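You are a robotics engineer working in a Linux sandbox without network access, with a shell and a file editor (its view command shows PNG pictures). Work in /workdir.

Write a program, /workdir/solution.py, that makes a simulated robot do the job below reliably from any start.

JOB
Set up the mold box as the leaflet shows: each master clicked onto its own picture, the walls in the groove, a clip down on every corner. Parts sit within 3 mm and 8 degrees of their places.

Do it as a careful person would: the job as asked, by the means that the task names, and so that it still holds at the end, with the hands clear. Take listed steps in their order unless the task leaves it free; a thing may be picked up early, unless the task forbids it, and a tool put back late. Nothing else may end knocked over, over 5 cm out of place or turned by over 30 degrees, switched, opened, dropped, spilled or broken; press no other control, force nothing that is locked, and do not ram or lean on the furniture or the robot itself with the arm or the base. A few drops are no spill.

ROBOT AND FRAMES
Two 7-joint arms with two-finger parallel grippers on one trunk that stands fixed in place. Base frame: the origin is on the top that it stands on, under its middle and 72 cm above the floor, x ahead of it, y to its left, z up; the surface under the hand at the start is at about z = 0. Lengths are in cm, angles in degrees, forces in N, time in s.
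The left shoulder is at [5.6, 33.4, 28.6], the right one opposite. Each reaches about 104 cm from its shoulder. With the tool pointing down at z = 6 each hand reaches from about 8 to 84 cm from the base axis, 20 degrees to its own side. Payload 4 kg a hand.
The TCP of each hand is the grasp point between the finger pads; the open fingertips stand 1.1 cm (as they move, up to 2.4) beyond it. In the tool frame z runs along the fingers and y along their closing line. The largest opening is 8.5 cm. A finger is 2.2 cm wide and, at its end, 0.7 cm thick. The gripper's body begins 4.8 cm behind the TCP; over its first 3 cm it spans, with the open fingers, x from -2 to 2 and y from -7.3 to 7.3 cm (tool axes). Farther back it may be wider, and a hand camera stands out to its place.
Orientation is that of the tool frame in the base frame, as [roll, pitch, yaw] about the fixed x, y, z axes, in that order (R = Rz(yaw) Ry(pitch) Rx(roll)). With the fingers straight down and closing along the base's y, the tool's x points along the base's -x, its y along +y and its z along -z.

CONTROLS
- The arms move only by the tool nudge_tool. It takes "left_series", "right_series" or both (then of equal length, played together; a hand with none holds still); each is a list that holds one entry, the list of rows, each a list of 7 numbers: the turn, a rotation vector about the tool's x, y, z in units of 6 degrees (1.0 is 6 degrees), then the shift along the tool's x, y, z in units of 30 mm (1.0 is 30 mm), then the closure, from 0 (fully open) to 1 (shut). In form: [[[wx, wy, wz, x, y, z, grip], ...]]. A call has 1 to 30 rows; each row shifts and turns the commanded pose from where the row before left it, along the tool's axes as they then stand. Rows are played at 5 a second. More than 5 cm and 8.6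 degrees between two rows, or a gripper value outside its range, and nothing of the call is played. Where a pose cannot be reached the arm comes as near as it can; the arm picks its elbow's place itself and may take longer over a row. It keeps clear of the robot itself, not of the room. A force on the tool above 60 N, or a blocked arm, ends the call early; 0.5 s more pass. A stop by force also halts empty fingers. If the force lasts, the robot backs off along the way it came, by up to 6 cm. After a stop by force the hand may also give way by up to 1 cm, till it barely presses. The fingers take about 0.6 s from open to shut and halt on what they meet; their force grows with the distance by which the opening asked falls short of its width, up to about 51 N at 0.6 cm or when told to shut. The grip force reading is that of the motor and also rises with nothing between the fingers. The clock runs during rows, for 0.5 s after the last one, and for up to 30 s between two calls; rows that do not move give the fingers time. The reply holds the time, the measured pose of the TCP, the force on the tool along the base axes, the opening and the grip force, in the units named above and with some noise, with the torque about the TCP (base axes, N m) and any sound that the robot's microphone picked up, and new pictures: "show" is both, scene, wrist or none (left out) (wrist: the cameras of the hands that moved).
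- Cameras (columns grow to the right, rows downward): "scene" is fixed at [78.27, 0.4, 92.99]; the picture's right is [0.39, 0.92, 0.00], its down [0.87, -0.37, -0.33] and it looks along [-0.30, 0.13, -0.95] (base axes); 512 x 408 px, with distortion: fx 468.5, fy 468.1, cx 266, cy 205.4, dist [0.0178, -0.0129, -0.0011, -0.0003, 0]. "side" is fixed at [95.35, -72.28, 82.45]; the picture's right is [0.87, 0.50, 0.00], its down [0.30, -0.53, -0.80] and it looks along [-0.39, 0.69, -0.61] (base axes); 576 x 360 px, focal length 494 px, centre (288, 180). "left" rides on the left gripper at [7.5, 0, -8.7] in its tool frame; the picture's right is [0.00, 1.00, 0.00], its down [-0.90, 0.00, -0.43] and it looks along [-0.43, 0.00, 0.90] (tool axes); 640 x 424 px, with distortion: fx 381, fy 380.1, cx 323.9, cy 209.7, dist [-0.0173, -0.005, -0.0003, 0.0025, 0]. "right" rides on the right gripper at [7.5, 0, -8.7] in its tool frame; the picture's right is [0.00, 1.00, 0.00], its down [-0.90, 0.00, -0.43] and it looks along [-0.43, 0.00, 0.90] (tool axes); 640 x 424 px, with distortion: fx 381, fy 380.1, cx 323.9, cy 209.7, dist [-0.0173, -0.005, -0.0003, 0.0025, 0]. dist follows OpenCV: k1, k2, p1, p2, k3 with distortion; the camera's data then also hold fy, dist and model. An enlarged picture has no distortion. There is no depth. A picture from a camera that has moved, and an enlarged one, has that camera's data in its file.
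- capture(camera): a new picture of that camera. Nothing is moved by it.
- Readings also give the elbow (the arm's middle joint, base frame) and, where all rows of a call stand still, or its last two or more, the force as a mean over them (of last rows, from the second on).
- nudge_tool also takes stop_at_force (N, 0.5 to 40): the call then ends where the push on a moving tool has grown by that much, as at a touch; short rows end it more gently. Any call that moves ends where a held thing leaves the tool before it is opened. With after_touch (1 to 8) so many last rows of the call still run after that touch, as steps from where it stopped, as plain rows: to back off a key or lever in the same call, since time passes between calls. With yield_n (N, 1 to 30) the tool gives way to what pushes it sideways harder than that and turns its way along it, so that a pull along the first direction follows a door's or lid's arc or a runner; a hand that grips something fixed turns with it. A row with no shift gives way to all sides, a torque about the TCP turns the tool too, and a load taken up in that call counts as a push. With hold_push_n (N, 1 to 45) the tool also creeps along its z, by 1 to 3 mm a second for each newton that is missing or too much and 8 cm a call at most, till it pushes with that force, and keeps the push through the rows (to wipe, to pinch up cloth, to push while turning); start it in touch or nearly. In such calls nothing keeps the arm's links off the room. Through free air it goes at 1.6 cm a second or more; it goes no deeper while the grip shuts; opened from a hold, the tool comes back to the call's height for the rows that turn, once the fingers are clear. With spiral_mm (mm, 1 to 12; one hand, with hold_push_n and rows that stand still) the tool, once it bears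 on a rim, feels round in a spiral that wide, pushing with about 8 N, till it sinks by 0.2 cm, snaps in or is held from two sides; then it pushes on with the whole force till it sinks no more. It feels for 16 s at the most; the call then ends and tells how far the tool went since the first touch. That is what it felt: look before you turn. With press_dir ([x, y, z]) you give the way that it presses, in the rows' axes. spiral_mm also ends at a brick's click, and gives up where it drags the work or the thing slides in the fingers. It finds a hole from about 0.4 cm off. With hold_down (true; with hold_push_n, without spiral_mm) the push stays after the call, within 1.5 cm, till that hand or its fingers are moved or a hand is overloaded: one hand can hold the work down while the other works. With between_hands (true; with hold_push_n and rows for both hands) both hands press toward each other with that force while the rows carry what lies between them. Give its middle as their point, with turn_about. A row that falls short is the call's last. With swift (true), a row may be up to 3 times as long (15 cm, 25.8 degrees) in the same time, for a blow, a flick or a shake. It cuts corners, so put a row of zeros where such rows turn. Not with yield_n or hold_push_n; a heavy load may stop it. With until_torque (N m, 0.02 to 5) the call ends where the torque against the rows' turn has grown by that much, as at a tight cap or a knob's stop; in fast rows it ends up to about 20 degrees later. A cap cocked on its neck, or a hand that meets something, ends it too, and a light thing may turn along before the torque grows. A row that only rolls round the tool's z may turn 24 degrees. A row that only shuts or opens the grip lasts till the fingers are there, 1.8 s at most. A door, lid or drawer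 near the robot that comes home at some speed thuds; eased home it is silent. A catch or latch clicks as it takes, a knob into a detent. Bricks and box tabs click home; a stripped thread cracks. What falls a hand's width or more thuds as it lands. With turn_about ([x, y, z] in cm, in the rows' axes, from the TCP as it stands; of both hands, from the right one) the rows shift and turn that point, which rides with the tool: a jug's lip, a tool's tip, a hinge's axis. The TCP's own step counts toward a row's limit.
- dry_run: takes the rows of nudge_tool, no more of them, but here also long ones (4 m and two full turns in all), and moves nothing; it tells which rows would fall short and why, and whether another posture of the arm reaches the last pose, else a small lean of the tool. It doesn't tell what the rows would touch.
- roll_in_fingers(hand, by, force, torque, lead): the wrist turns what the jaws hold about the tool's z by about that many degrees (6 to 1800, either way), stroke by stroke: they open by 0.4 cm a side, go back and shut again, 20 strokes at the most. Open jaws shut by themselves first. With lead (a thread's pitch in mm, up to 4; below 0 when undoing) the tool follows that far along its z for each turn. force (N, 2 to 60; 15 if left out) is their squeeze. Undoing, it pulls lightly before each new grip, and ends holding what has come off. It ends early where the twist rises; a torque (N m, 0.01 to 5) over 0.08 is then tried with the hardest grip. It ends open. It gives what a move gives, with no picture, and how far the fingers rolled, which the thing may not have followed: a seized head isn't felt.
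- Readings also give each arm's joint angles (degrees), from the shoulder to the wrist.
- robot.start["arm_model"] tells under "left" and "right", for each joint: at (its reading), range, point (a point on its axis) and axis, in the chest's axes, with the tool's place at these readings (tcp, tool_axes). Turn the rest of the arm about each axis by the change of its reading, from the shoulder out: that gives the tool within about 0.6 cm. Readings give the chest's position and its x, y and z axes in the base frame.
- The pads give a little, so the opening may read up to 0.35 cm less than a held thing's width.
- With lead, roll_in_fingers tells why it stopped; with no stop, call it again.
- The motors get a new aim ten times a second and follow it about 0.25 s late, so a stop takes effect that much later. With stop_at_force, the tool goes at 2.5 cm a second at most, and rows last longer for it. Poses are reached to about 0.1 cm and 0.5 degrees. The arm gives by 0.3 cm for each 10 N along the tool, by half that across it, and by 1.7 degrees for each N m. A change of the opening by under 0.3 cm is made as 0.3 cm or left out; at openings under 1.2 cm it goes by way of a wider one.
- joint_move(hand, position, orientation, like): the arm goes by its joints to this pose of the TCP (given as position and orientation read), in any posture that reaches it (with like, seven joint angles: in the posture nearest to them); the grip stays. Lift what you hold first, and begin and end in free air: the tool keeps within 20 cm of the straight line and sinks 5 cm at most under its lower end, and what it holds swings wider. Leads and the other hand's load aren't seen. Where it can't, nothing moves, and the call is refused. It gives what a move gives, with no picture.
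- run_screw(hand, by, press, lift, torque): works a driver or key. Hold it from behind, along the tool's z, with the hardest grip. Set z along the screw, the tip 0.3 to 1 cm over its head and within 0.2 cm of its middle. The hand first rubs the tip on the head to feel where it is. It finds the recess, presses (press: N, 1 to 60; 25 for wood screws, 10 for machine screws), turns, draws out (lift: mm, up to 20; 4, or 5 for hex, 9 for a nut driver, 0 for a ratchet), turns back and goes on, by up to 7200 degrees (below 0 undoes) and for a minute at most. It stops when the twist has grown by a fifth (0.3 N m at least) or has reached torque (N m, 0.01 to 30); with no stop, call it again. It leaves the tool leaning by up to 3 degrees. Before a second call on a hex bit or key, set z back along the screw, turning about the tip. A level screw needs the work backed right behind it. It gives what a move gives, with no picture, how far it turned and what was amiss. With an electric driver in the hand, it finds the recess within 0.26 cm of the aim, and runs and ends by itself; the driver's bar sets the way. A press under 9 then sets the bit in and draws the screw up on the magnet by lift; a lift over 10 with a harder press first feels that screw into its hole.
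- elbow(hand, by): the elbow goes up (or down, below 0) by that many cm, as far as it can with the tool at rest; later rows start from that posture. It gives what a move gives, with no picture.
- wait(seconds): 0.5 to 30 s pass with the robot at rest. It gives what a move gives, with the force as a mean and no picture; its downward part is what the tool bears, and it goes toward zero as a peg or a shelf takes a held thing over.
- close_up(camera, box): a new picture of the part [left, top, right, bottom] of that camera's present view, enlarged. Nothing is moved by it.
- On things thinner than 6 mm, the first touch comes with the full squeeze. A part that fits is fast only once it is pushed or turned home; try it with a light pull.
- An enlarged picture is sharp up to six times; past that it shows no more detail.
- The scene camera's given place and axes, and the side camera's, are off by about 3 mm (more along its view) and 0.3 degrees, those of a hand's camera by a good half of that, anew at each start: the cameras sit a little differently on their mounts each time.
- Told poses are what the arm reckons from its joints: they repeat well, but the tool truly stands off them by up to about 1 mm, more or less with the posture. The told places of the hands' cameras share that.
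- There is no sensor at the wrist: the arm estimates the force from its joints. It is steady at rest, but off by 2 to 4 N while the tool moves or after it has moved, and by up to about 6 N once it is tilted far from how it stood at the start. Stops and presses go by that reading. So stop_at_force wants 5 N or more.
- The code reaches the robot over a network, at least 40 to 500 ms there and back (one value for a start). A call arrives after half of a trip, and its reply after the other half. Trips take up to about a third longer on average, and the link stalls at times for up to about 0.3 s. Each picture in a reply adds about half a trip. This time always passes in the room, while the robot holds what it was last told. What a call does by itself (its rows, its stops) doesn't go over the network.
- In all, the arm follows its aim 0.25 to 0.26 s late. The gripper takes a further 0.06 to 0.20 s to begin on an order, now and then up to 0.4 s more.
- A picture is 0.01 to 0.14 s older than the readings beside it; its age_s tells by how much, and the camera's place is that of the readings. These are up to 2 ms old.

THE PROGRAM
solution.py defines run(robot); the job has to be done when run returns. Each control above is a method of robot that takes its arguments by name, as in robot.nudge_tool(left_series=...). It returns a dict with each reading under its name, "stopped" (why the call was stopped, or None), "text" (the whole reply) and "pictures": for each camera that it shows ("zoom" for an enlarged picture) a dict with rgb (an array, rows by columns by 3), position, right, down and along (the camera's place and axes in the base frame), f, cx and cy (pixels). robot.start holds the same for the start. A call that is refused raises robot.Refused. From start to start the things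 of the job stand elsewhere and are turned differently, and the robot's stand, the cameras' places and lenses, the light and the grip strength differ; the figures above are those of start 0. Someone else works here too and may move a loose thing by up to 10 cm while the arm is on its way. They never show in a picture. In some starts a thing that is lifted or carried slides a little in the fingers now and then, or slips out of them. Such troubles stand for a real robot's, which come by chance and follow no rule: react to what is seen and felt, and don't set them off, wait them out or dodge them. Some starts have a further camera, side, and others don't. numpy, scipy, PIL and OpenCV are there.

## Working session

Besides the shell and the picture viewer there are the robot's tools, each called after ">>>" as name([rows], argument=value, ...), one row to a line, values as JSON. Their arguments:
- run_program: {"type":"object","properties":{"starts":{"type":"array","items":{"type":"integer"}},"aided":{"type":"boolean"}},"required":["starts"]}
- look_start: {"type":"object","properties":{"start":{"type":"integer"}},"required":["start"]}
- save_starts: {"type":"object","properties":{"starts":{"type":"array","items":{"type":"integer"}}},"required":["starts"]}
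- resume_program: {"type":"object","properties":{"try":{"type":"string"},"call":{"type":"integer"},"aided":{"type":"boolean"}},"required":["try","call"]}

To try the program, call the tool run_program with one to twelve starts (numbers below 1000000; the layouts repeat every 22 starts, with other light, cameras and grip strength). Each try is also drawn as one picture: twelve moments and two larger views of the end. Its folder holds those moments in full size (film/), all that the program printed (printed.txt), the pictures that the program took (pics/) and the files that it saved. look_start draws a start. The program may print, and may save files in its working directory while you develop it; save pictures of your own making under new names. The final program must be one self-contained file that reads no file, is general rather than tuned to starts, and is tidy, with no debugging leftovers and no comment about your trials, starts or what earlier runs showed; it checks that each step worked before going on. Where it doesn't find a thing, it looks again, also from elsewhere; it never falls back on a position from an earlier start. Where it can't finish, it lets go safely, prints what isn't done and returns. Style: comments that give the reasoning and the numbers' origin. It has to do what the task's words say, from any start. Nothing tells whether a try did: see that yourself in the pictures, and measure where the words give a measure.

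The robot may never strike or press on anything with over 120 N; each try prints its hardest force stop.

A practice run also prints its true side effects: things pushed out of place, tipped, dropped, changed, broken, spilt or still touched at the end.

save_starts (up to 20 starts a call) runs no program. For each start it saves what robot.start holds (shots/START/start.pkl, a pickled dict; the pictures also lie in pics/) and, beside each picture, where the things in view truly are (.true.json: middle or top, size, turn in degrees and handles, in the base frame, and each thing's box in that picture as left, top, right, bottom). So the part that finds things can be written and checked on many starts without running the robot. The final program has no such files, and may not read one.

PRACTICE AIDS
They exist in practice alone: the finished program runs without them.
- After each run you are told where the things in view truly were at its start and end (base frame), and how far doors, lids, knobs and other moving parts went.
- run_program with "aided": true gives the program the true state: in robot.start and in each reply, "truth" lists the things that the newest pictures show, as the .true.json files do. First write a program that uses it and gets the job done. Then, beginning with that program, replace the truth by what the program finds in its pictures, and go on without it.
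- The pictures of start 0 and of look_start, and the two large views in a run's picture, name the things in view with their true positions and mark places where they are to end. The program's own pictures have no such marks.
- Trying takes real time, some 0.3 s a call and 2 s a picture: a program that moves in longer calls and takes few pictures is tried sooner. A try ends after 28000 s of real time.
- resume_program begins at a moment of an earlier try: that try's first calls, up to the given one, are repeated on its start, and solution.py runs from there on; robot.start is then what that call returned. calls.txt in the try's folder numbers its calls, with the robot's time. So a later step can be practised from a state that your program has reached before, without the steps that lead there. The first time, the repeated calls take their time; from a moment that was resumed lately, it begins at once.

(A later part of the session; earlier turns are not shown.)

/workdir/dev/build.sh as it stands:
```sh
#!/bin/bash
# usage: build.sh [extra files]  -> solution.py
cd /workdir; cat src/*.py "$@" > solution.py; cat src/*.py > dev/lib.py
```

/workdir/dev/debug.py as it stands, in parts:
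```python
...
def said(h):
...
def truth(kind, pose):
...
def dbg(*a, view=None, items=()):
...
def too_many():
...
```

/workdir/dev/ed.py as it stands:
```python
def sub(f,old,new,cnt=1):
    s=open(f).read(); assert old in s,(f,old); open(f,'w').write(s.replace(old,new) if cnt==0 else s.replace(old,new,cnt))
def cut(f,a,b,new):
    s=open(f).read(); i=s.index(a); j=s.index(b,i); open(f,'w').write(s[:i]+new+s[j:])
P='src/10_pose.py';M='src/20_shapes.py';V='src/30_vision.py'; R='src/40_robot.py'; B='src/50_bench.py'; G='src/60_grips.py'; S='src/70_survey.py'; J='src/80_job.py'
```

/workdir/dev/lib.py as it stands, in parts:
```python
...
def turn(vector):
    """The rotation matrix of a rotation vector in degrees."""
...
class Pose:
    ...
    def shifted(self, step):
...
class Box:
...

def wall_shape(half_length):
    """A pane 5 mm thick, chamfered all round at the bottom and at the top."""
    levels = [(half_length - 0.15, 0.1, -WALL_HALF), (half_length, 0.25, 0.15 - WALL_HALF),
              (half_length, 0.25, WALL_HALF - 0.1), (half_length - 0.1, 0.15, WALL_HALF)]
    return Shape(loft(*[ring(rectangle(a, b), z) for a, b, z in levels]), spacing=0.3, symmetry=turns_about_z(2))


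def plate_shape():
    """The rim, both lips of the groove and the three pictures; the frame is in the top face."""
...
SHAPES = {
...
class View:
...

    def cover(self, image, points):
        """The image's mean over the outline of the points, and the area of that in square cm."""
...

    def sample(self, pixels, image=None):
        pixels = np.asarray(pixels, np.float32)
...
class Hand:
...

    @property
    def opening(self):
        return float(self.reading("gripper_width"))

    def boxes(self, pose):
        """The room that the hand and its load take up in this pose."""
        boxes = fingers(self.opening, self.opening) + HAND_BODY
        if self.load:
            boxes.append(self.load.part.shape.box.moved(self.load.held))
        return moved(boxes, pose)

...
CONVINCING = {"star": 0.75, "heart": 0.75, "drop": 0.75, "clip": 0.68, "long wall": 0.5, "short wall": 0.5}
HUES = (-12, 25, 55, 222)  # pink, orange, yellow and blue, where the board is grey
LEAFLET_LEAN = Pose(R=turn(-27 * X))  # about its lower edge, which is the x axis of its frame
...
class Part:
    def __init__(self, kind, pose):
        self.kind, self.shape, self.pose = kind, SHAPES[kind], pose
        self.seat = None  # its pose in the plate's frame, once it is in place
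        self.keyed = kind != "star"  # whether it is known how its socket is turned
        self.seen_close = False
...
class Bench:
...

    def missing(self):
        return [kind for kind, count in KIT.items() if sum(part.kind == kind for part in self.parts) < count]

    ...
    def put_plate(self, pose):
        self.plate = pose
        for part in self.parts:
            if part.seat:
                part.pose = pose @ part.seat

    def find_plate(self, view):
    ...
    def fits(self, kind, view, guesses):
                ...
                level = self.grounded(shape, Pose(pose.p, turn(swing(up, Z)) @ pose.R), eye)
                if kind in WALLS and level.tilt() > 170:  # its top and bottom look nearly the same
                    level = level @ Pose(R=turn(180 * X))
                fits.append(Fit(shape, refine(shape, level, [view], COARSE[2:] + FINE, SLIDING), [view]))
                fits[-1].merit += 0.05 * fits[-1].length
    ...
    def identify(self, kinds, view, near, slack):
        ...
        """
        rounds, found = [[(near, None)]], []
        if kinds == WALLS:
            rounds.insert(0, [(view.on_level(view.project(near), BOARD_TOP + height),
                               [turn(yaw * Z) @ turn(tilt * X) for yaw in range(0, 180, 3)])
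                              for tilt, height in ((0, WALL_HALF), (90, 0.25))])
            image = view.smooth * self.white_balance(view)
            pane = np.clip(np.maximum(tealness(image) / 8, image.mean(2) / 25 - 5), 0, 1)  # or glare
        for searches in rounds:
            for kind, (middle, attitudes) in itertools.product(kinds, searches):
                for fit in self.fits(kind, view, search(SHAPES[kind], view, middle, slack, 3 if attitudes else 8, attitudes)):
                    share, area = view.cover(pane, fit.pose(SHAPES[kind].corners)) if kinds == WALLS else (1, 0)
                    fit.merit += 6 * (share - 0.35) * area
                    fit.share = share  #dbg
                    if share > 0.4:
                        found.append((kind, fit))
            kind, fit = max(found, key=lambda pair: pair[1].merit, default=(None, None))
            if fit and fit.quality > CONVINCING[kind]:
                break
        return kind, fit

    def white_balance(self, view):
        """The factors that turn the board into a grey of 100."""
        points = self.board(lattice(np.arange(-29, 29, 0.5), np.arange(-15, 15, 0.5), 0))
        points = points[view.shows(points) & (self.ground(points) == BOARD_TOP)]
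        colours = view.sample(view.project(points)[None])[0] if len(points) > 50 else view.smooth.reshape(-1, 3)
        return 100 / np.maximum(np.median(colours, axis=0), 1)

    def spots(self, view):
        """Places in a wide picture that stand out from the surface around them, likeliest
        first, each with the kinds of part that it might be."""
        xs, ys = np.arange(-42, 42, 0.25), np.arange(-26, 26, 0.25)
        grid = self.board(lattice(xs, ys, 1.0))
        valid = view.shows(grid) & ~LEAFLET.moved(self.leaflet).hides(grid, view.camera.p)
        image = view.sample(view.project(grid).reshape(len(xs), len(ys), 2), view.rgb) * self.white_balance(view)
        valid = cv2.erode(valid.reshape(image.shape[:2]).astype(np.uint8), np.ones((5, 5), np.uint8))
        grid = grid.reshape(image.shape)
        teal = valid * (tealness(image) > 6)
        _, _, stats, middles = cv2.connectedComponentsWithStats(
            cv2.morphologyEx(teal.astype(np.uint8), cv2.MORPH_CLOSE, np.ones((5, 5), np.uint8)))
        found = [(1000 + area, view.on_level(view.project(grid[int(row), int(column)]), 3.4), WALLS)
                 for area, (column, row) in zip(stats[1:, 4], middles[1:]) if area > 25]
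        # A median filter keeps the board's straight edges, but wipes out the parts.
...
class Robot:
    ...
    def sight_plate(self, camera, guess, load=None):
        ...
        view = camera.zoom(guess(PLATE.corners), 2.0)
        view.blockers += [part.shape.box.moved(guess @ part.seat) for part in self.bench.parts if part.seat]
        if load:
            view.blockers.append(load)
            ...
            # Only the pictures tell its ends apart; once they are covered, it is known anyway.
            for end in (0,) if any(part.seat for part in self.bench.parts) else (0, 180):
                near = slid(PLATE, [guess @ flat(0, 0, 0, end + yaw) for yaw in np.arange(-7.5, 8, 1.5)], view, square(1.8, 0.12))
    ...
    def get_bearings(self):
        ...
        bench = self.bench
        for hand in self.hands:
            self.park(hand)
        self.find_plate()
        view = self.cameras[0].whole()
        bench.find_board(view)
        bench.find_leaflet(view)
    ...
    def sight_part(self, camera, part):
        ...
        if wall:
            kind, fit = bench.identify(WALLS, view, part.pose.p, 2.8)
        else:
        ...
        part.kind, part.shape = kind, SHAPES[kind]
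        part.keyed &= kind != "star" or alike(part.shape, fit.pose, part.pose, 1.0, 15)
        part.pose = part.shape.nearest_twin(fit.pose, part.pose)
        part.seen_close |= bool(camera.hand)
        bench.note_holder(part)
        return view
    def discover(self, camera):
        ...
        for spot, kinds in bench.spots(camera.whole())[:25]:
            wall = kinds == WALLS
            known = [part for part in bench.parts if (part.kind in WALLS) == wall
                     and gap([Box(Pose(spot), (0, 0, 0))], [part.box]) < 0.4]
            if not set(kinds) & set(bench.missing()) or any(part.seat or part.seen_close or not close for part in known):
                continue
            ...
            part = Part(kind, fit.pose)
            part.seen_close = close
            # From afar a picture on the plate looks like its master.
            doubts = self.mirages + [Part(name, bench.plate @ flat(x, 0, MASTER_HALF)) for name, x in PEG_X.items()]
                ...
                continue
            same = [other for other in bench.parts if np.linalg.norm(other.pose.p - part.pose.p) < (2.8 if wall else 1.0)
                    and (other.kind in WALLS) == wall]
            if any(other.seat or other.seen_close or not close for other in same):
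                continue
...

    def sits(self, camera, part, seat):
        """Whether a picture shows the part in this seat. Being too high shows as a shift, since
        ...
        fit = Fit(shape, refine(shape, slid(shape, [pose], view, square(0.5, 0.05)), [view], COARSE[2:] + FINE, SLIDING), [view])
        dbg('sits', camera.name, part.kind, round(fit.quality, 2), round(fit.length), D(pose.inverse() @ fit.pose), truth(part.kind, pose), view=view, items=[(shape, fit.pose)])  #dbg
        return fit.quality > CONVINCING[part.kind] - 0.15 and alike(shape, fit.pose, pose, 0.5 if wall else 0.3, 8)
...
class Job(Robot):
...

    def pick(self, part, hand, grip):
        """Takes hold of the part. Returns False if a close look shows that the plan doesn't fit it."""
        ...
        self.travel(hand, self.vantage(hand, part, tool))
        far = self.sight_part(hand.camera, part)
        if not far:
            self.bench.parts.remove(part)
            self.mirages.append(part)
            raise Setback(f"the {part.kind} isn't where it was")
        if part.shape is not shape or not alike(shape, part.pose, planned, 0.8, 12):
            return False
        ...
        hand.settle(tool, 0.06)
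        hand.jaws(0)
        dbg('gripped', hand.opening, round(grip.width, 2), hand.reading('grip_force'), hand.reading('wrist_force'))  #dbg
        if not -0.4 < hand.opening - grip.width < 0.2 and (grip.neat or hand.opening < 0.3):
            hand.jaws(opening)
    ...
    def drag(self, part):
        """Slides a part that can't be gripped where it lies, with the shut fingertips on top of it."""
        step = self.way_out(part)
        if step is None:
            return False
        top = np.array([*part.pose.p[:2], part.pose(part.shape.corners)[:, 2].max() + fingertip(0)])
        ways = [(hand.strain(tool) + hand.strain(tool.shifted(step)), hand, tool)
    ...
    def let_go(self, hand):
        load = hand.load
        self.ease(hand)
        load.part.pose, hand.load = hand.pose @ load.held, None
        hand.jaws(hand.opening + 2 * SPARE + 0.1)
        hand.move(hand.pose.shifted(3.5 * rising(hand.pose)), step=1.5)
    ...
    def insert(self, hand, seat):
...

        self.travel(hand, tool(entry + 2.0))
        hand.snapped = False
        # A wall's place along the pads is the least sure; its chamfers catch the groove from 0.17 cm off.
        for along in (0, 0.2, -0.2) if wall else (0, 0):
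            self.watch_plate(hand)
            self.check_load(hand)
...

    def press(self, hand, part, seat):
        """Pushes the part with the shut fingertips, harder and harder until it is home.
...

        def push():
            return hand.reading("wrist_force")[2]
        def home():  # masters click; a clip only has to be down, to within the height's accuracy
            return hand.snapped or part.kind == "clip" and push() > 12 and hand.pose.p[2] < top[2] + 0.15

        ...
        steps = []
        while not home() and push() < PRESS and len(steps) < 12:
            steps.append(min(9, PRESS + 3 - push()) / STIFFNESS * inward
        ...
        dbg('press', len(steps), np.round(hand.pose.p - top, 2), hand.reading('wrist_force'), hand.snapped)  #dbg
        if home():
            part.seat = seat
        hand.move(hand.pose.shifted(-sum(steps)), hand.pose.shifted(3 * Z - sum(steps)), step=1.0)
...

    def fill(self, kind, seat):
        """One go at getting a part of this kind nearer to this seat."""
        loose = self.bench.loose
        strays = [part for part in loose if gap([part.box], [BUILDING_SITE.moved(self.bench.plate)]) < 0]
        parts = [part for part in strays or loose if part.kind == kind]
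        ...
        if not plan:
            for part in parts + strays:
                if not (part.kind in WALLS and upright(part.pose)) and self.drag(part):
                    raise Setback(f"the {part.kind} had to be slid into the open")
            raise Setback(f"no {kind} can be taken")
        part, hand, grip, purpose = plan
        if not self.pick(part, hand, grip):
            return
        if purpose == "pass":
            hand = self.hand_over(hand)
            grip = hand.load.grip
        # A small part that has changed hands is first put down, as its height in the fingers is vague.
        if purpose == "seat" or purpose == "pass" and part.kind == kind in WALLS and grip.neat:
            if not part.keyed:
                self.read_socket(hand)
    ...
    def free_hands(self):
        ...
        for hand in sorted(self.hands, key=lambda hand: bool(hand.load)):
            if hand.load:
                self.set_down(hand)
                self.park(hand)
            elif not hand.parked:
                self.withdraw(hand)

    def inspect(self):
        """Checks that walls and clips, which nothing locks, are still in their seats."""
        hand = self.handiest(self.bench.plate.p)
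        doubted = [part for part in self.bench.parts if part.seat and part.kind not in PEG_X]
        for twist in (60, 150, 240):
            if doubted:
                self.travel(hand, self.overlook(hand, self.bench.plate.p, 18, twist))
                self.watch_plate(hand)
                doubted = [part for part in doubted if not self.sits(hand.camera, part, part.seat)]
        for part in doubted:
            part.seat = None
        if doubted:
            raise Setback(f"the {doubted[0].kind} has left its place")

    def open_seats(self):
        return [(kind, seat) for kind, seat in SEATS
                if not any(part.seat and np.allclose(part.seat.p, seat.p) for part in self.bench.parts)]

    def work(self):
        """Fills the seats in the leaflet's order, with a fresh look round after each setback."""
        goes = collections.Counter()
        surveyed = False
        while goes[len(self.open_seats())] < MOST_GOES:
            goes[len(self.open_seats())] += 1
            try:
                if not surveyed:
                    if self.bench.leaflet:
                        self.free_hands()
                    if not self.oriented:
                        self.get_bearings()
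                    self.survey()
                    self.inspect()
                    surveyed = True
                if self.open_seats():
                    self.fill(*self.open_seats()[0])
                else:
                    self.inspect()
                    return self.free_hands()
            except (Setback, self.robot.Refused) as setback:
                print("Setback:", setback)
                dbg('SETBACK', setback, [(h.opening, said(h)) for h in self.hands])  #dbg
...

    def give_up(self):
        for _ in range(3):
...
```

View /workdir/runs/018_start3/film.png

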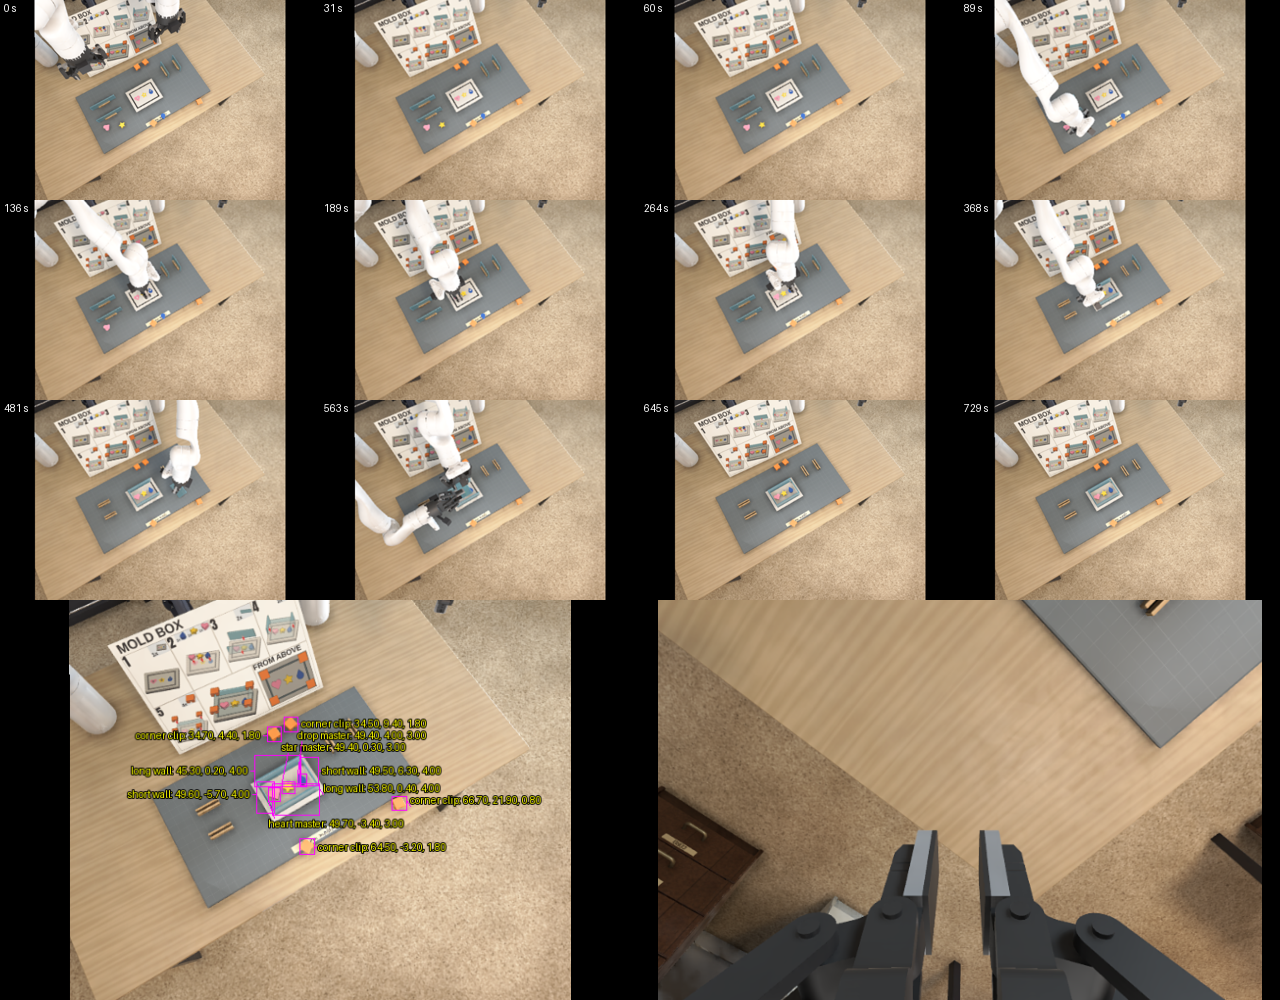

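```bash
cd /workdir; python - <<'EOF'
import json,glob,numpy as np,cv2
for f in sorted(glob.glob('runs/018_start3/pics/*zoom.json')):
    j=json.load(open(f)); p=np.array(j['position'])
    if abs(p[1]-16.5)<3 and p[2]<20: print(f,np.round(p,1),round(j['f']),cv2.imread(f[:-4]+'png').shape)
EOF
sed -n '/SETBACK the long/,/SEATED long/p' runs/018_start2/log.txt | grep -v -E "sight scene clip|plate " | cut -c1-200 | head -40;  grep -n -E "drop" runs/018_start2/log.txt | cut -c1-200
```

```text
runs/018_start3/pics/243_zoom.json [51.3 15.6 17.8] 633 (422, 640, 3)
runs/018_start3/pics/355_zoom.json [61.  16.8 18.4] 580 (422, 640, 3)
runs/018_start3/pics/360_zoom.json [65.7 17.2 18.4] 677 (422, 640, 3)
runs/018_start3/pics/364_zoom.json [61.3 17.  18.4] 584 (422, 640, 3)
runs/018_start3/pics/368_zoom.json [65.7 17.1 18.5] 680 (422, 640, 3)
runs/018_start3/pics/372_zoom.json [61.2 17.  18.4] 582 (422, 640, 3)
runs/018_start3/pics/374_zoom.json [61.3 16.8 14. ] 627 (422, 640, 3)
#273 414s SETBACK the long wall slipped out of the fingers [(0.0, ), (0.0, stopped in row 6 (right hand): the held thing left the tool; the comma)] 
#277 419s sight scene long wall ((0.8), (0.93), <43.65 -18.79 3.40|-0.0 0.0 90.6>, <0.15 -0.05 -0.00|0.0 0.0 -0.1>) TRUE [43.5, -18.9, 3.4] y90.0 t0 [o080]
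#278 419s sight scene short wall ((0.83), (0.9), <43.97 22.48 3.40|0.0 -0.0 0.3>, <0.00 -0.00 0.00|0.0 -0.0 0.1>) TRUE [44.0, 22.5, 3.4] y-180.0 t0 [o081]
#279 419s sight scene short wall ((0.8), (0.92), <44.00 15.52 3.40|0.0 -0.0 0.3>, <-0.00 0.00 0.00|-0.0 0.0 -0.0>) TRUE [44.0, 15.5, 3.4] y-180.0 t0 [o082]
#286 427s sits left long wall 0.58 30 <0.01 0.01 0.00|0.0 0.0 -0.0> TRUE [54.3, 0.1, 4.0] y90.0 t0 [o088]
#288 431s plan long wall right 0.32 grip <0.00 0.00 2.64|180.0 0.0 0.0> 0.5 twists 110 130 leans 0 0 
#291 436s sight right long wall ((0.81), (0.9), <43.57 -18.86 3.40|-0.0 0.0 90.5>, <-0.06 0.08 0.00|-0.0 0.0 -0.1>) TRUE [43.5, -18.9, 3.4] y90.0 t0 [o089]
#291 436s outline 0.82 <43.61 -18.87 3.40|-0.0 0.0 90.6> [o090]
#293 439s near 0.75 <43.59 -18.85 3.40|-0.0 0.0 90.5> <0.03 0.03 0.00|-0.0 0.0 -0.1> [o091]
#295 443s gripped 0.48 0.5 39.5 [-0.5 -0.4  0.3] 
#299 448s load 0.79 <0.00 0.02 -0.00|0.0 0.0 -0.2> 0.48 TRUE [45.6, 0.0, 6.9] y90.0 t0 <45.70 0.09 6.83|0.0 -0.2 90.1> [o093]
#307 459s lowered long wall -0.03 [0.3 0.9 4.2] [-0.4   0.19  0.09] <-0.04 -0.01 -0.00|0.1 -0.1 -0.2>  
#311 462s sits right long wall 0.87 23 <-0.01 -0.03 0.00|0.0 0.0 0.1> TRUE [45.7, 0.1, 4.0] y90.0 t0 [o095]
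#311 462s SEATED long wall TRUE [45.7, 0.1, 4.0] y90.0 t0 
17:#36 52s spot scene [67.3  1.1  2. ] (drop, (0.93), 14, <67.16 1.61 0.55|40.7 -175.3 0.0>, TRUE [67.2, 1.6, 0.6] y-154.0 t180) [o015]
34:#58 93s sight scene drop ((0.94), 1, <67.16 1.61 0.55|40.7 -175.3 0.0>, <0.00 0.00 0.00|-0.0 -0.0 0.0>) TRUE [67.2, 1.6, 0.6] y-154.0 t180 [o030]
84:#163 249s plan drop right 0.97 grip <0.16 0.06 -2.15|-23.5 0.0 178.5> 3.07 twists 185 185 leans 15 15 
85:#166 258s sight right drop ((0.97), 1, <67.24 1.56 0.55|-40.8 175.3 -0.0>, <-0.05 -0.08 -0.00|0.0 -0.0 -0.1>) TRUE [67.2, 1.6, 0.6] y-154.0 t180 [o055]
98:#197 312s rested drop <-0.07 -0.04 -0.02|-0.1 0.3 -0.1> TRUE [58.1, 15.1, 1.6] y120.0 t1 
99:#200 315s plan drop left 0.0 grip <0.00 0.06 2.11|0.0 180.0 0.0> 3.07 twists 140 124 leans 0 0 
100:#203 320s sight left drop ((0.96), 1, <58.08 15.04 1.55|0.0 -0.0 119.7>, <-0.02 -0.03 0.00|0.0 -0.0 -0.5>) TRUE [58.1, 15.1, 1.6] y120.0 t0 [o062]
108:#223 344s lowered drop 0.07 [ 0.6 -1.2  3.1] [ 0.2   0.22 -0.03] <0.00 -0.03 0.00|0.1 -0.2 -0.1>  
110:#227 347s sits left drop 0.95 12 <0.06 -0.02 0.00|0.0 0.0 0.2> TRUE [49.9, 3.8, 3.1] y90.0 t0 [o068]
114:#235 359s SEATED drop TRUE [49.9, 3.9, 3.0] y90.0 t0 
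```

```bash
cd /workdir; python - <<'EOF'
import cv2,numpy as np
a=cv2.imread('runs/018_start3/pics/374_zoom.png'); b=cv2.imread('runs/018_start3/pics/372_zoom.png')
cv2.imwrite('view/a.png',np.hstack([cv2.resize(x,None,fx=1.25,fy=1.25,interpolation=cv2.INTER_CUBIC) for x in (a,b)]))
EOF
```

```text
(no output)
```

View /workdir/view/a.png

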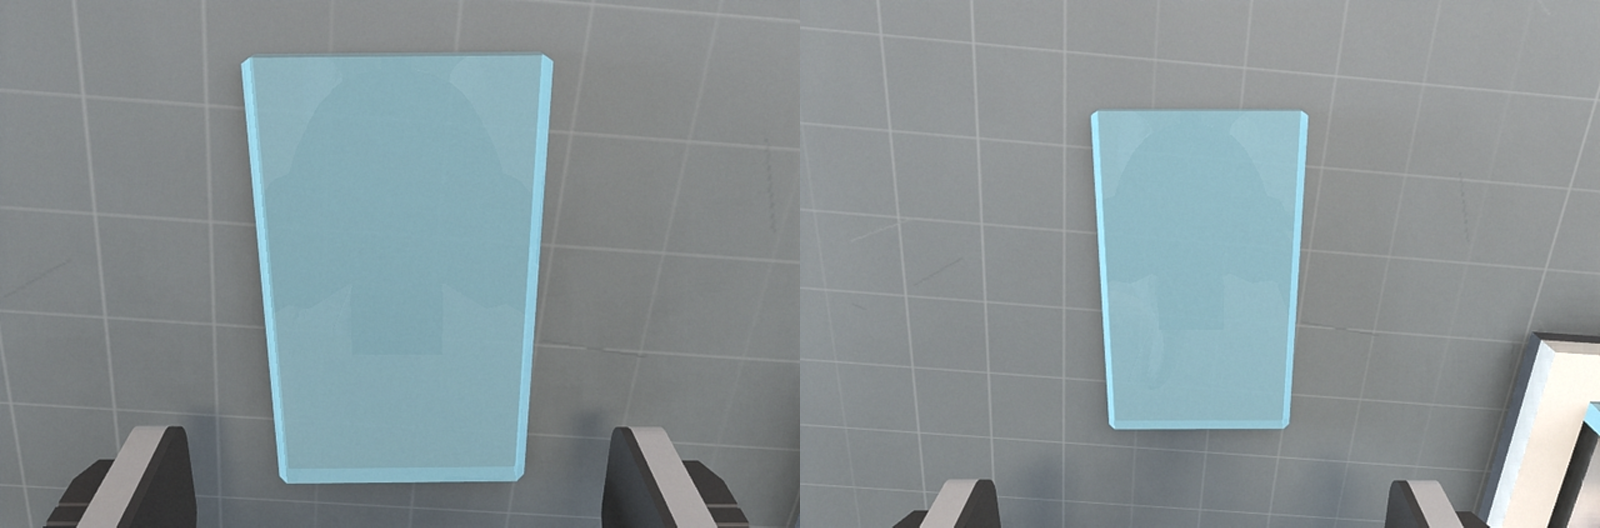

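```bash
cd /workdir; python - <<'EOF'
import cv2,numpy as np
a=cv2.imread('runs/018_start3/pics/374_zoom.png')
cs=[a[35:75,185:225],a[35:75,410:450],a[355:395,215:255],a[355:395,388:428]]
cv2.imwrite('view/a.png',np.hstack([cv2.resize(x,None,fx=8,fy=8,interpolation=cv2.INTER_CUBIC) for x in cs]))
EOF
```

```text
(no output)
```

View /workdir/view/a.png

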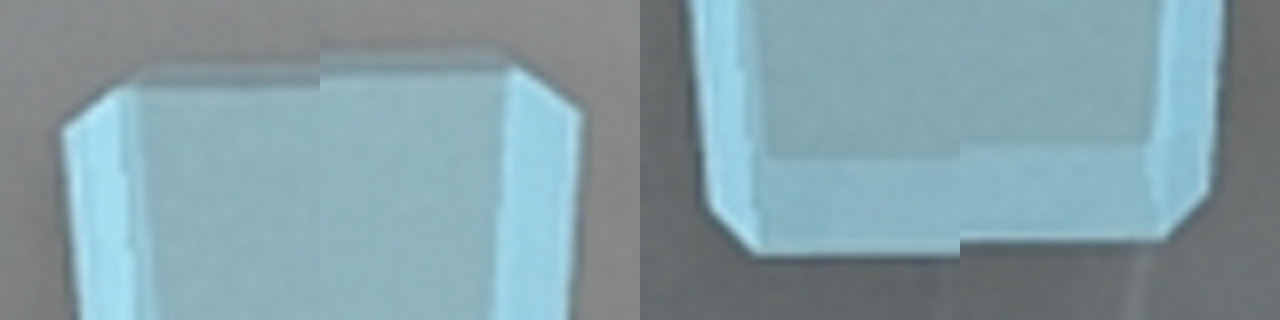

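```bash
cd /workdir; cat > /tmp/e.py <<'EOF'
from ed import *
cut(M,'def wall_shape(','def plate_shape','''def wall_shape(half_length):
    """A pane 5 mm thick, chamfered all round at top and bottom, so the same either way up."""
    levels = [(0.14, -WALL_HALF), (0, 0.15 - WALL_HALF), (0, WALL_HALF - 0.15), (0.14, WALL_HALF)]
    return Shape(loft(*[ring(rectangle(half_length - less, 0.25 - less), z) for less, z in levels]),
                 spacing=0.3, symmetry=[np.eye(3), *turn(180 * np.eye(3))])


''')
cut(V,'    def cover(self','    def sample(','''    def outline(self, points):
        """The pixels within the outline of the points."""
        mask = np.zeros(self.rgb.shape[:2], np.uint8)
        cv2.fillConvexPoly(mask, cv2.convexHull(np.clip(self.project(points), -1e4, 1e4).round().astype(np.int32)), 1)
        return mask > 0

    def cover(self, image, points):
        """The image's mean over the outline of the points, and the area of that in square cm."""
        values = image[self.outline(points)]
        return (values.sum() / max(len(values), 1),
                len(values) * (np.linalg.norm(points.mean(0) - self.camera.p) / self.f) ** 2)

''')
sub(B,'''        self.seat = None  # its pose in the plate's frame, once it is in place
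''','''        self.seat = None  # its pose in the plate's frame, once it has been put in place
        self.home = False  # whether it has also been pressed down, where that is needed
''')
sub(B,'''    @property
    def box(self):
        return self.shape.box.moved(self.pose)
''','''    @property
    def box(self):
        return self.shape.box.moved(self.pose)

    def lies_at(self, pose):
        """Takes on a pose that was seen, in the turn nearest to the last, but a wall top up."""
        self.pose = self.shape.nearest_twin(pose, self.pose)
        if self.kind in WALLS and self.pose.tilt() > 91:
            self.pose = self.pose @ Pose(R=turn(180 * X))
''')
sub(B,'''    def missing(self):
''','''    def seated(self, kinds=KIT):
        return [part for part in self.parts if part.seat and part.kind in kinds]

    def loose_walls(self):
        """The kinds of wall that aren't all in the groove."""
        return [kind for kind in WALLS if len(self.seated([kind])) < KIT[kind]]

    def missing(self):
''')
sub(B,'''        for part in self.parts:
            if part.seat:
                part.pose = pose @ part.seat
''','''        for part in self.seated():
            part.pose = pose @ part.seat
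''')
sub(B,'''                if kind in WALLS and level.tilt() > 170:  # its top and bottom look nearly the same
                    level = level @ Pose(R=turn(180 * X))
''','')
cut(B,'        rounds, found = [[(near, None)]], []','    def white_balance','''        rounds, found = [[(near, None)]], []
        if kinds[0] in WALLS:
            rounds.insert(0, [(view.on_level(view.project(near), BOARD_TOP + height),
                               [turn(yaw * Z) @ turn(tilt * X) for yaw in range(0, 180, 3)])
                              for tilt, height in ((0, WALL_HALF), (90, 0.25))])
            panes, solid = self.panes(view), [PLATE_BOX.moved(self.plate), *[part.box for part in self.seated(WALLS)]]
        for searches in rounds:
            for kind, (middle, attitudes) in itertools.product(kinds, searches):
                shape = SHAPES[kind]
                for fit in self.fits(kind, view, search(shape, view, middle, slack, 3 if attitudes else 8, attitudes)):
                    if kind in WALLS:
                        share, area = view.cover(panes, fit.pose(shape.corners))
                        fit.merit += 6 * (share - UNSURE) * area
                        fit.share = share  #dbg
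                        if share < UNSURE + 0.05 or gap([shape.box.moved(fit.pose)], solid) < -0.4:
                            continue
                    found.append((kind, fit))
            kind, fit = max(found, key=lambda pair: pair[1].merit, default=(None, None))
            if fit and fit.quality > CONVINCING[kind]:
                break
        return kind, fit

    def panes(self, view, but=None):
        """How much each pixel looks like a wall that isn't yet accounted for: teal, or glaring."""
        image = view.smooth * self.white_balance(view)
        glare = (image.mean(2) / 25 - 5) * ~view.outline(self.plate(PLATE.corners))
        panes = np.clip(np.maximum(tealness(image) / 8, glare), 0, 1)
        for part in self.seated(WALLS):
            if part is not but:
                panes[view.outline(part.pose(part.shape.corners))] = UNSURE
        return panes

''')
sub(B,'HUES = (','UNSURE = 0.35  # the share of teal pixels that speaks neither for nor against a wall\nHUES = (')
sub(B,'''        grid = grid.reshape(image.shape)
        teal = valid * (tealness(image) > 6)
''','''        teal = valid * (tealness(image) > 6)
        for part in self.seated(WALLS):
            teal *= ~Box(part.pose, part.shape.box.half + 0.4).hides(grid, view.camera.p).reshape(teal.shape)
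        grid = grid.reshape(image.shape)
''')
sub(B,"3.4), WALLS)\n","3.4), self.loose_walls())\n")
sub(B,"if area > 25]","if area > 25 and self.loose_walls()]")
# survey
sub(S,'''        view.blockers += [part.shape.box.moved(guess @ part.seat) for part in self.bench.parts if part.seat]
''','''        view.blockers += [part.shape.box.moved(guess @ part.seat) for part in self.bench.seated()]
''')
sub(S,'(0,) if any(part.seat for part in self.bench.parts) else (0, 180)','(0,) if self.bench.seated() else (0, 180)')
sub(S,'bench.identify(WALLS, view, part.pose.p, 2.8)','bench.identify(bench.loose_walls(), view, part.pose.p, 2.8)')
sub(S,'''        part.keyed &= kind != "star" or alike(part.shape, fit.pose, part.pose, 1.0, 15)
        part.pose = part.shape.nearest_twin(fit.pose, part.pose)
        part.seen_close |= bool(camera.hand)
''','''        unmoved = alike(part.shape, fit.pose, part.pose, 1.0, 15)
        part.keyed &= kind != "star" or unmoved
        part.seen_close = bool(camera.hand) or part.seen_close and unmoved
        part.lies_at(fit.pose)
''')
sub(S,'            wall = kinds == WALLS\n','            wall = kinds[0] in WALLS\n')
sub(S,'''            known = [part for part in bench.parts if (part.kind in WALLS) == wall
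                     and gap([Box(Pose(spot), (0, 0, 0))], [part.box]) < 0.4]
''','''            known = [part for part in (bench.loose if wall else bench.parts) if (part.kind in WALLS) == wall
                     and gap([Box(Pose(spot), (0, 0, 0))], [part.box]) < 0.4]
''')
sub(S,'''            part.seen_close = close
''','''            part.lies_at(fit.pose)
            part.seen_close = close
''')
sub(S,'''            same = [other for other in bench.parts if np.linalg.norm(other.pose.p - part.pose.p) < (2.8 if wall else 1.0)
                    and (other.kind in WALLS) == wall]
''','''            same = [other for other in (bench.loose if wall else bench.parts) if (other.kind in WALLS) == wall
                    and np.linalg.norm(other.pose.p - part.pose.p) < (2.8 if wall else 1.0)]
''')
sub(S,'''        for hand in self.hands:
            self.park(hand)
        self.find_plate()
        for part in bench.loose:
''','''        for hand in self.hands:
            self.park(hand)
        for part in bench.loose:
''')
cut(S,'    def sits(self','zzzz' if 0 else '        dbg(\'sits\'','''    def sits(self, camera, part):
        """Whether a picture shows the part in its seat. Being too high shows as a shift, since
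        the camera looks at a slant. A wall may lean by 4 degrees in the groove, 3 mm at its top."""
        wall = part.kind in WALLS
        pose, shape = part.pose, part.shape.silhouette() if wall else part.shape
        view = camera.zoom(pose(shape.corners), 1.0)
        if wall:
            view.blockers += [other.box for other in self.bench.seated() if other is not part]
            dbg('teal', np.round(view.cover(self.bench.panes(view, part), pose(shape.corners)), 2))  #dbg
            if view.cover(self.bench.panes(view, part), pose(shape.corners))[0] < UNSURE + 0.05:
                return False
        fit = Fit(shape, refine(shape, slid(shape, [pose], view, square(0.5, 0.05)), [view], COARSE[2:] + FINE, SLIDING), [view])
''')
# job
sub(J,'''            grip = hand.load.grip
        # A small part that has changed hands is first put down, as its height in the fingers is vague.
        if purpose == "seat" or purpose == "pass" and part.kind == kind in WALLS and grip.neat:
''','''        if purpose == "seat":
''')
cut(J,'    def press(self, hand, part, seat):','        def push():','''    def press(self, hand, part):
        """Pushes the part with the shut fingertips, harder and harder until it is home.

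        Under a push the arm gives upward and outward, about its shoulder. Each step aims as
        much inward, and gives way to any push from the side, so the loose plate isn't dragged.
        """
        top = part.pose(part.shape.box.half * Z) + fingertip(0) * Z

''')
sub(J,'push() > 12 and hand.pose.p[2] < top[2] + 0.15','push() > 12 and -0.35 < hand.pose.p[2] - top[2] < 0.15')
sub(J,'''        hand.jaws(0)
        tool = Pose(top, tool_axes(yaw_and_lean(hand.pose.R)[0]))
''','''        hand.snapped = False
        hand.jaws(0)
        tool = Pose(top, tool_axes(yaw_and_lean(hand.pose.R)[0]))
''')
sub(J,"while not home() and push() < PRESS and len(steps) < 12:","while not home() and push() < PRESS and len(steps) < 12 and hand.pose.p[2] > top[2] - 0.35:")
cut(J,'        if home():\n            part.seat = seat','    def fill(','''        part.home = home()
        hand.move(hand.pose.shifted(-sum(steps)), hand.pose.shifted(3 * Z - sum(steps)), step=1.0)
        if not part.home:
            part.seat = None
            raise Setback(f"the {part.kind} wasn't pressed home")
        dbg('SEATED', part.kind, truth(part.kind, part.pose))  #dbg

    def place(self, hand, seat):
        part, held = hand.load.part, hand.load.held
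        try:
            self.insert(hand, seat)
            self.ease(hand)
            hand.load = None
        finally:  # also a part that slips out over its seat is first looked for there
            if not hand.load and np.linalg.norm(((hand.pose @ held).p - (self.bench.plate @ seat).p)[:2]) < 1.5:
                part.seat, part.home = seat, hand.snapped or part.kind in WALLS  # walls stand loosely
        self.let_go(hand)
        self.watch_plate(hand)
        if not hand.snapped and not self.sits(hand.camera, part):
            raise Setback(f"the {part.kind} doesn't show in its place")
        if not part.home:
            self.press(hand, part)
        else: dbg('SEATED', part.kind, truth(part.kind, part.pose))  #dbg

''')
sub(J,'''        load = hand.load
        self.ease(hand)
        load.part.pose, hand.load = hand.pose @ load.held, None
        hand.jaws''','''        if hand.load:
            self.ease(hand)
            hand.load.part.pose, hand.load = hand.pose @ hand.load.held, None
        hand.jaws''')
sub(J,'''        self.travel(hand, tool(entry + 2.0))
        hand.snapped = False
''','''        hand.snapped = False
        self.travel(hand, tool(entry + 2.0))
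''')
sub(J,'''        loose = self.bench.loose
        strays =''','''        for part in self.bench.seated():
            if not part.home:
                hand = self.handiest(part.pose.p)
                self.travel(hand, hand.facing(part.pose.p + 8 * Z, 150))
                self.watch_plate(hand)
                return self.press(hand, part)
        loose = self.bench.loose
        strays =''')
cut(J,'            for part in parts + strays:','        part, hand, grip, purpose = plan','''            for part in parts + strays:
                if not part.seen_close:
                    hand = self.handiest(part.pose.p)
                    self.travel(hand, self.overlook(hand, part.pose.p, 13, 150))
                    self.look_closely(hand, part)
                    return
                if self.drag(part):
                    raise Setback(f"the {part.kind} had to be slid into the open")
            raise Setback(f"no {kind} can be taken")
''')
sub(J,'''        far = self.sight_part(hand.camera, part)
        if not far:
            self.bench.parts.remove(part)
            self.mirages.append(part)
            raise Setback(f"the {part.kind} isn't where it was")
''','''        far = self.look_closely(hand, part)
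''')
sub(J,'''    def pick(self, part, hand, grip):''','''    def look_closely(self, hand, part):
        view = self.sight_part(hand.camera, part)
        if not view:
            self.bench.parts.remove(part)
            self.mirages.append(part)
            raise Setback(f"the {part.kind} isn't where it was")
        return view

    def pick(self, part, hand, grip):''')
sub(J,'''        step = self.way_out(part)
        if step is None:
            return False
''','''        step = self.way_out(part)
        if step is None or part.kind in WALLS and upright(part.pose) or self.bench.hover(part.shape, part.pose) > 1.5:
            return False
''')
cut(J,'    def inspect(self):','    def give_up','''    def inspect(self):
        """Checks that what hasn't clicked in is still in its seat. Returns whether it all is."""
        hand = self.handiest(self.bench.plate.p)
        doubted = [part for part in self.bench.seated() if not (part.home and part.kind in PEG_X)]
        for twist in (60, 150, 240):
            if doubted:
                self.travel(hand, self.overlook(hand, self.bench.plate.p, 18, twist))
                self.watch_plate(hand)
                doubted = [part for part in doubted if not self.sits(hand.camera, part)]
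        for part in doubted:
            part.seat, part.home = None, False
        return not doubted

    def open_seats(self):
        return [(kind, seat) for kind, seat in SEATS
                if not any(part.home and np.allclose(part.seat.p, seat.p) for part in self.bench.seated())]

    def work(self):
        """Fills the seats in the leaflet's order, with a fresh look round after each setback."""
        goes = collections.Counter()
        surveyed = False
        while goes[len(self.open_seats())] < MOST_GOES:
            goes[len(self.open_seats())] += 1
            try:
                if not surveyed:
                    if self.bench.leaflet:
                        self.free_hands()
                    if self.oriented:
                        self.find_plate()
                        self.inspect()
                    else:
                        self.get_bearings()
                    self.survey()
                    surveyed = True
                if self.open_seats():
                    self.fill(*self.open_seats()[0])
                elif self.inspect():
                    return self.free_hands()
                else:
                    raise Setback("a part has left its place")
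            except (Setback, self.robot.Refused) as setback:
                print("Setback:", setback)
                dbg('SETBACK', setback, [(h.opening, said(h)) for h in self.hands])  #dbg
                surveyed = False
                if too_many(): break  #dbg
        self.give_up()

''')
EOF
PYTHONPATH=dev python /tmp/e.py; dev/build.sh dev/debug.py; python -m pyflakes dev/lib.py 2>/dev/null | grep -v -E "'dbg'|'D'|'truth'|'said'" | head; export OMP_NUM_THREADS=1 OPENBLAS_NUM_THREADS=1; (PYTHONPATH=dev:$PYTHONPATH python dev/t9.py 0 > /tmp/a.txt 2>&1 &  PYTHONPATH=dev:$PYTHONPATH python dev/t9.py 1 > /tmp/b.txt 2>&1; wait); cat /tmp/a.txt /tmp/b.txt
```

```text
runs/012_start50 scene short wall short wall 0.55 [-0.02  0.    0.  ] 0
('scene', 'long wall') 24 ok 1.0 q [0.72 0.81 0.95] sd [0.05 0.02 0.  ]
('scene', 'short wall') 24 ok 1.0 q [0.57 0.68 0.85] sd [0.05 0.06 0.  ]
runs/012_start47 scene short wall short wall 0.55 [-0. -0. -0.] 0
runs/012_start51 scene short wall short wall 0.53 [-0.04 -0.06  0.  ] 0
runs/013_start57 scene long wall long wall 0.54 [-0.21 -0.07  0.  ] 0
('scene', 'long wall') 22 ok 1.0 q [0.68 0.82 0.94] sd [0.09 0.02 0.  ]
('scene', 'short wall') 22 ok 1.0 q [0.5  0.61 0.82] sd [0.02 0.09 0.  ]
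```

>>> run_program(starts=[5,7], aided=true)

```text
start 5: the program ran to its end; ended at 688 s after 479 calls; force stops 0; side effects: none; picture: runs/019_start5/film.png
truly, at the start (base frame, cm): long wall middle [50.5, -9.0, 3.4], turned 90.0 degrees; long wall middle [43.5, -9.0, 3.4], turned 90.0 degrees; short wall middle [44.0, 25.5, 3.4], turned -180.0 degrees; short wall middle [44.0, 32.5, 3.4], turned -180.0 degrees; corner clip middle [46.2, 22.1, 1.8], turned -172.0 degrees; corner clip middle [53.6, 32.2, 1.8], turned -120.0 degrees; corner clip middle [53.4, 21.7, 1.8], turned -125.0 degrees; corner clip middle [66.9, 34.3, 1.3], turned -74.0 degrees; heart master middle [65.7, -17.3, 1.2], turned -176.0 degrees; star master middle [66.7, 20.7, 0.6], turned 138.0 degrees; drop master middle [41.4, 2.8, 1.6], turned 24.0 degrees; mold base plate middle [50.0, 10.0, 2.0], turned 90.0 degrees; mold box leaflet middle [21.0, -0.1, 13.3], turned 89.0 degrees; mold kit board middle [49.0, 10.0, 1.2], turned 90.0 degrees
truly, at the end (base frame, cm): long wall middle [45.7, 10.0, 4.0], turned 90.0 degrees; long wall middle [54.2, 10.0, 4.0], turned 90.0 degrees; short wall middle [50.0, 3.9, 4.0], turned 180.0 degrees; short wall middle [50.0, 16.0, 4.0], turned -180.0 degrees; corner clip middle [54.3, 3.8, 6.2], turned 180.0 degrees; corner clip middle [45.7, 16.0, 6.2], turned -90.0 degrees; corner clip middle [45.7, 3.9, 6.2], turned 0.0 degrees; corner clip middle [54.3, 16.0, 6.2], turned -90.0 degrees; heart master middle [50.1, 6.3, 3.0], turned 90.0 degrees; star master middle [49.8, 10.0, 3.0], turned 90.0 degrees; drop master middle [49.9, 13.7, 3.0], turned 91.0 degrees
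Setback: the plate isn't where it was
Setback: the clip slipped out of the fingers

start 7: the program ran to its end; ended at 651 s after 447 calls; force stops 0; side effects: none; picture: runs/019_start7/film.png
truly, at the start (base frame, cm): long wall middle [50.5, -9.0, 3.4], turned 90.0 degrees; long wall middle [43.5, -9.0, 3.4], turned 90.0 degrees; short wall middle [44.0, 25.5, 3.4], turned -180.0 degrees; short wall middle [44.0, 32.5, 3.4], turned -180.0 degrees; corner clip middle [66.3, 28.9, 1.3], turned 72.0 degrees; corner clip middle [41.2, 29.1, 1.8], turned 93.0 degrees; corner clip middle [36.8, 27.4, 1.8], turned -125.0 degrees; corner clip middle [36.0, 16.9, 1.8], turned -172.0 degrees; heart master middle [37.5, -6.2, 1.6], turned 115.0 degrees; star master middle [64.9, -3.1, 1.6], turned -163.0 degrees; drop master middle [63.7, 5.0, 1.6], turned -144.0 degrees; mold base plate middle [50.0, 10.0, 2.0], turned 90.0 degrees; mold kit board middle [49.0, 10.0, 1.2], turned 90.0 degrees; mold box leaflet middle [17.0, 4.8, 13.3], turned 88.0 degrees
truly, at the end (base frame, cm): long wall middle [46.0, 9.8, 4.0], turned 92.0 degrees; long wall middle [54.6, 10.1, 4.0], turned 92.0 degrees; short wall middle [50.5, 4.0, 4.0], turned -178.0 degrees; short wall middle [50.1, 16.0, 4.0], turned -178.0 degrees; corner clip middle [54.4, 16.1, 6.2], turned 1.0 degrees; corner clip middle [54.7, 4.1, 6.2], turned -178.0 degrees; corner clip middle [46.2, 3.8, 6.2], turned 93.0 degrees; corner clip middle [45.8, 15.9, 6.2], turned 91.0 degrees; heart master middle [50.5, 6.3, 3.0], turned 92.0 degrees; star master middle [50.2, 10.0, 3.0], turned 92.0 degrees; drop master middle [50.1, 13.7, 3.0], turned 92.0 degrees
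Setback: the long wall slipped out of the fingers
```

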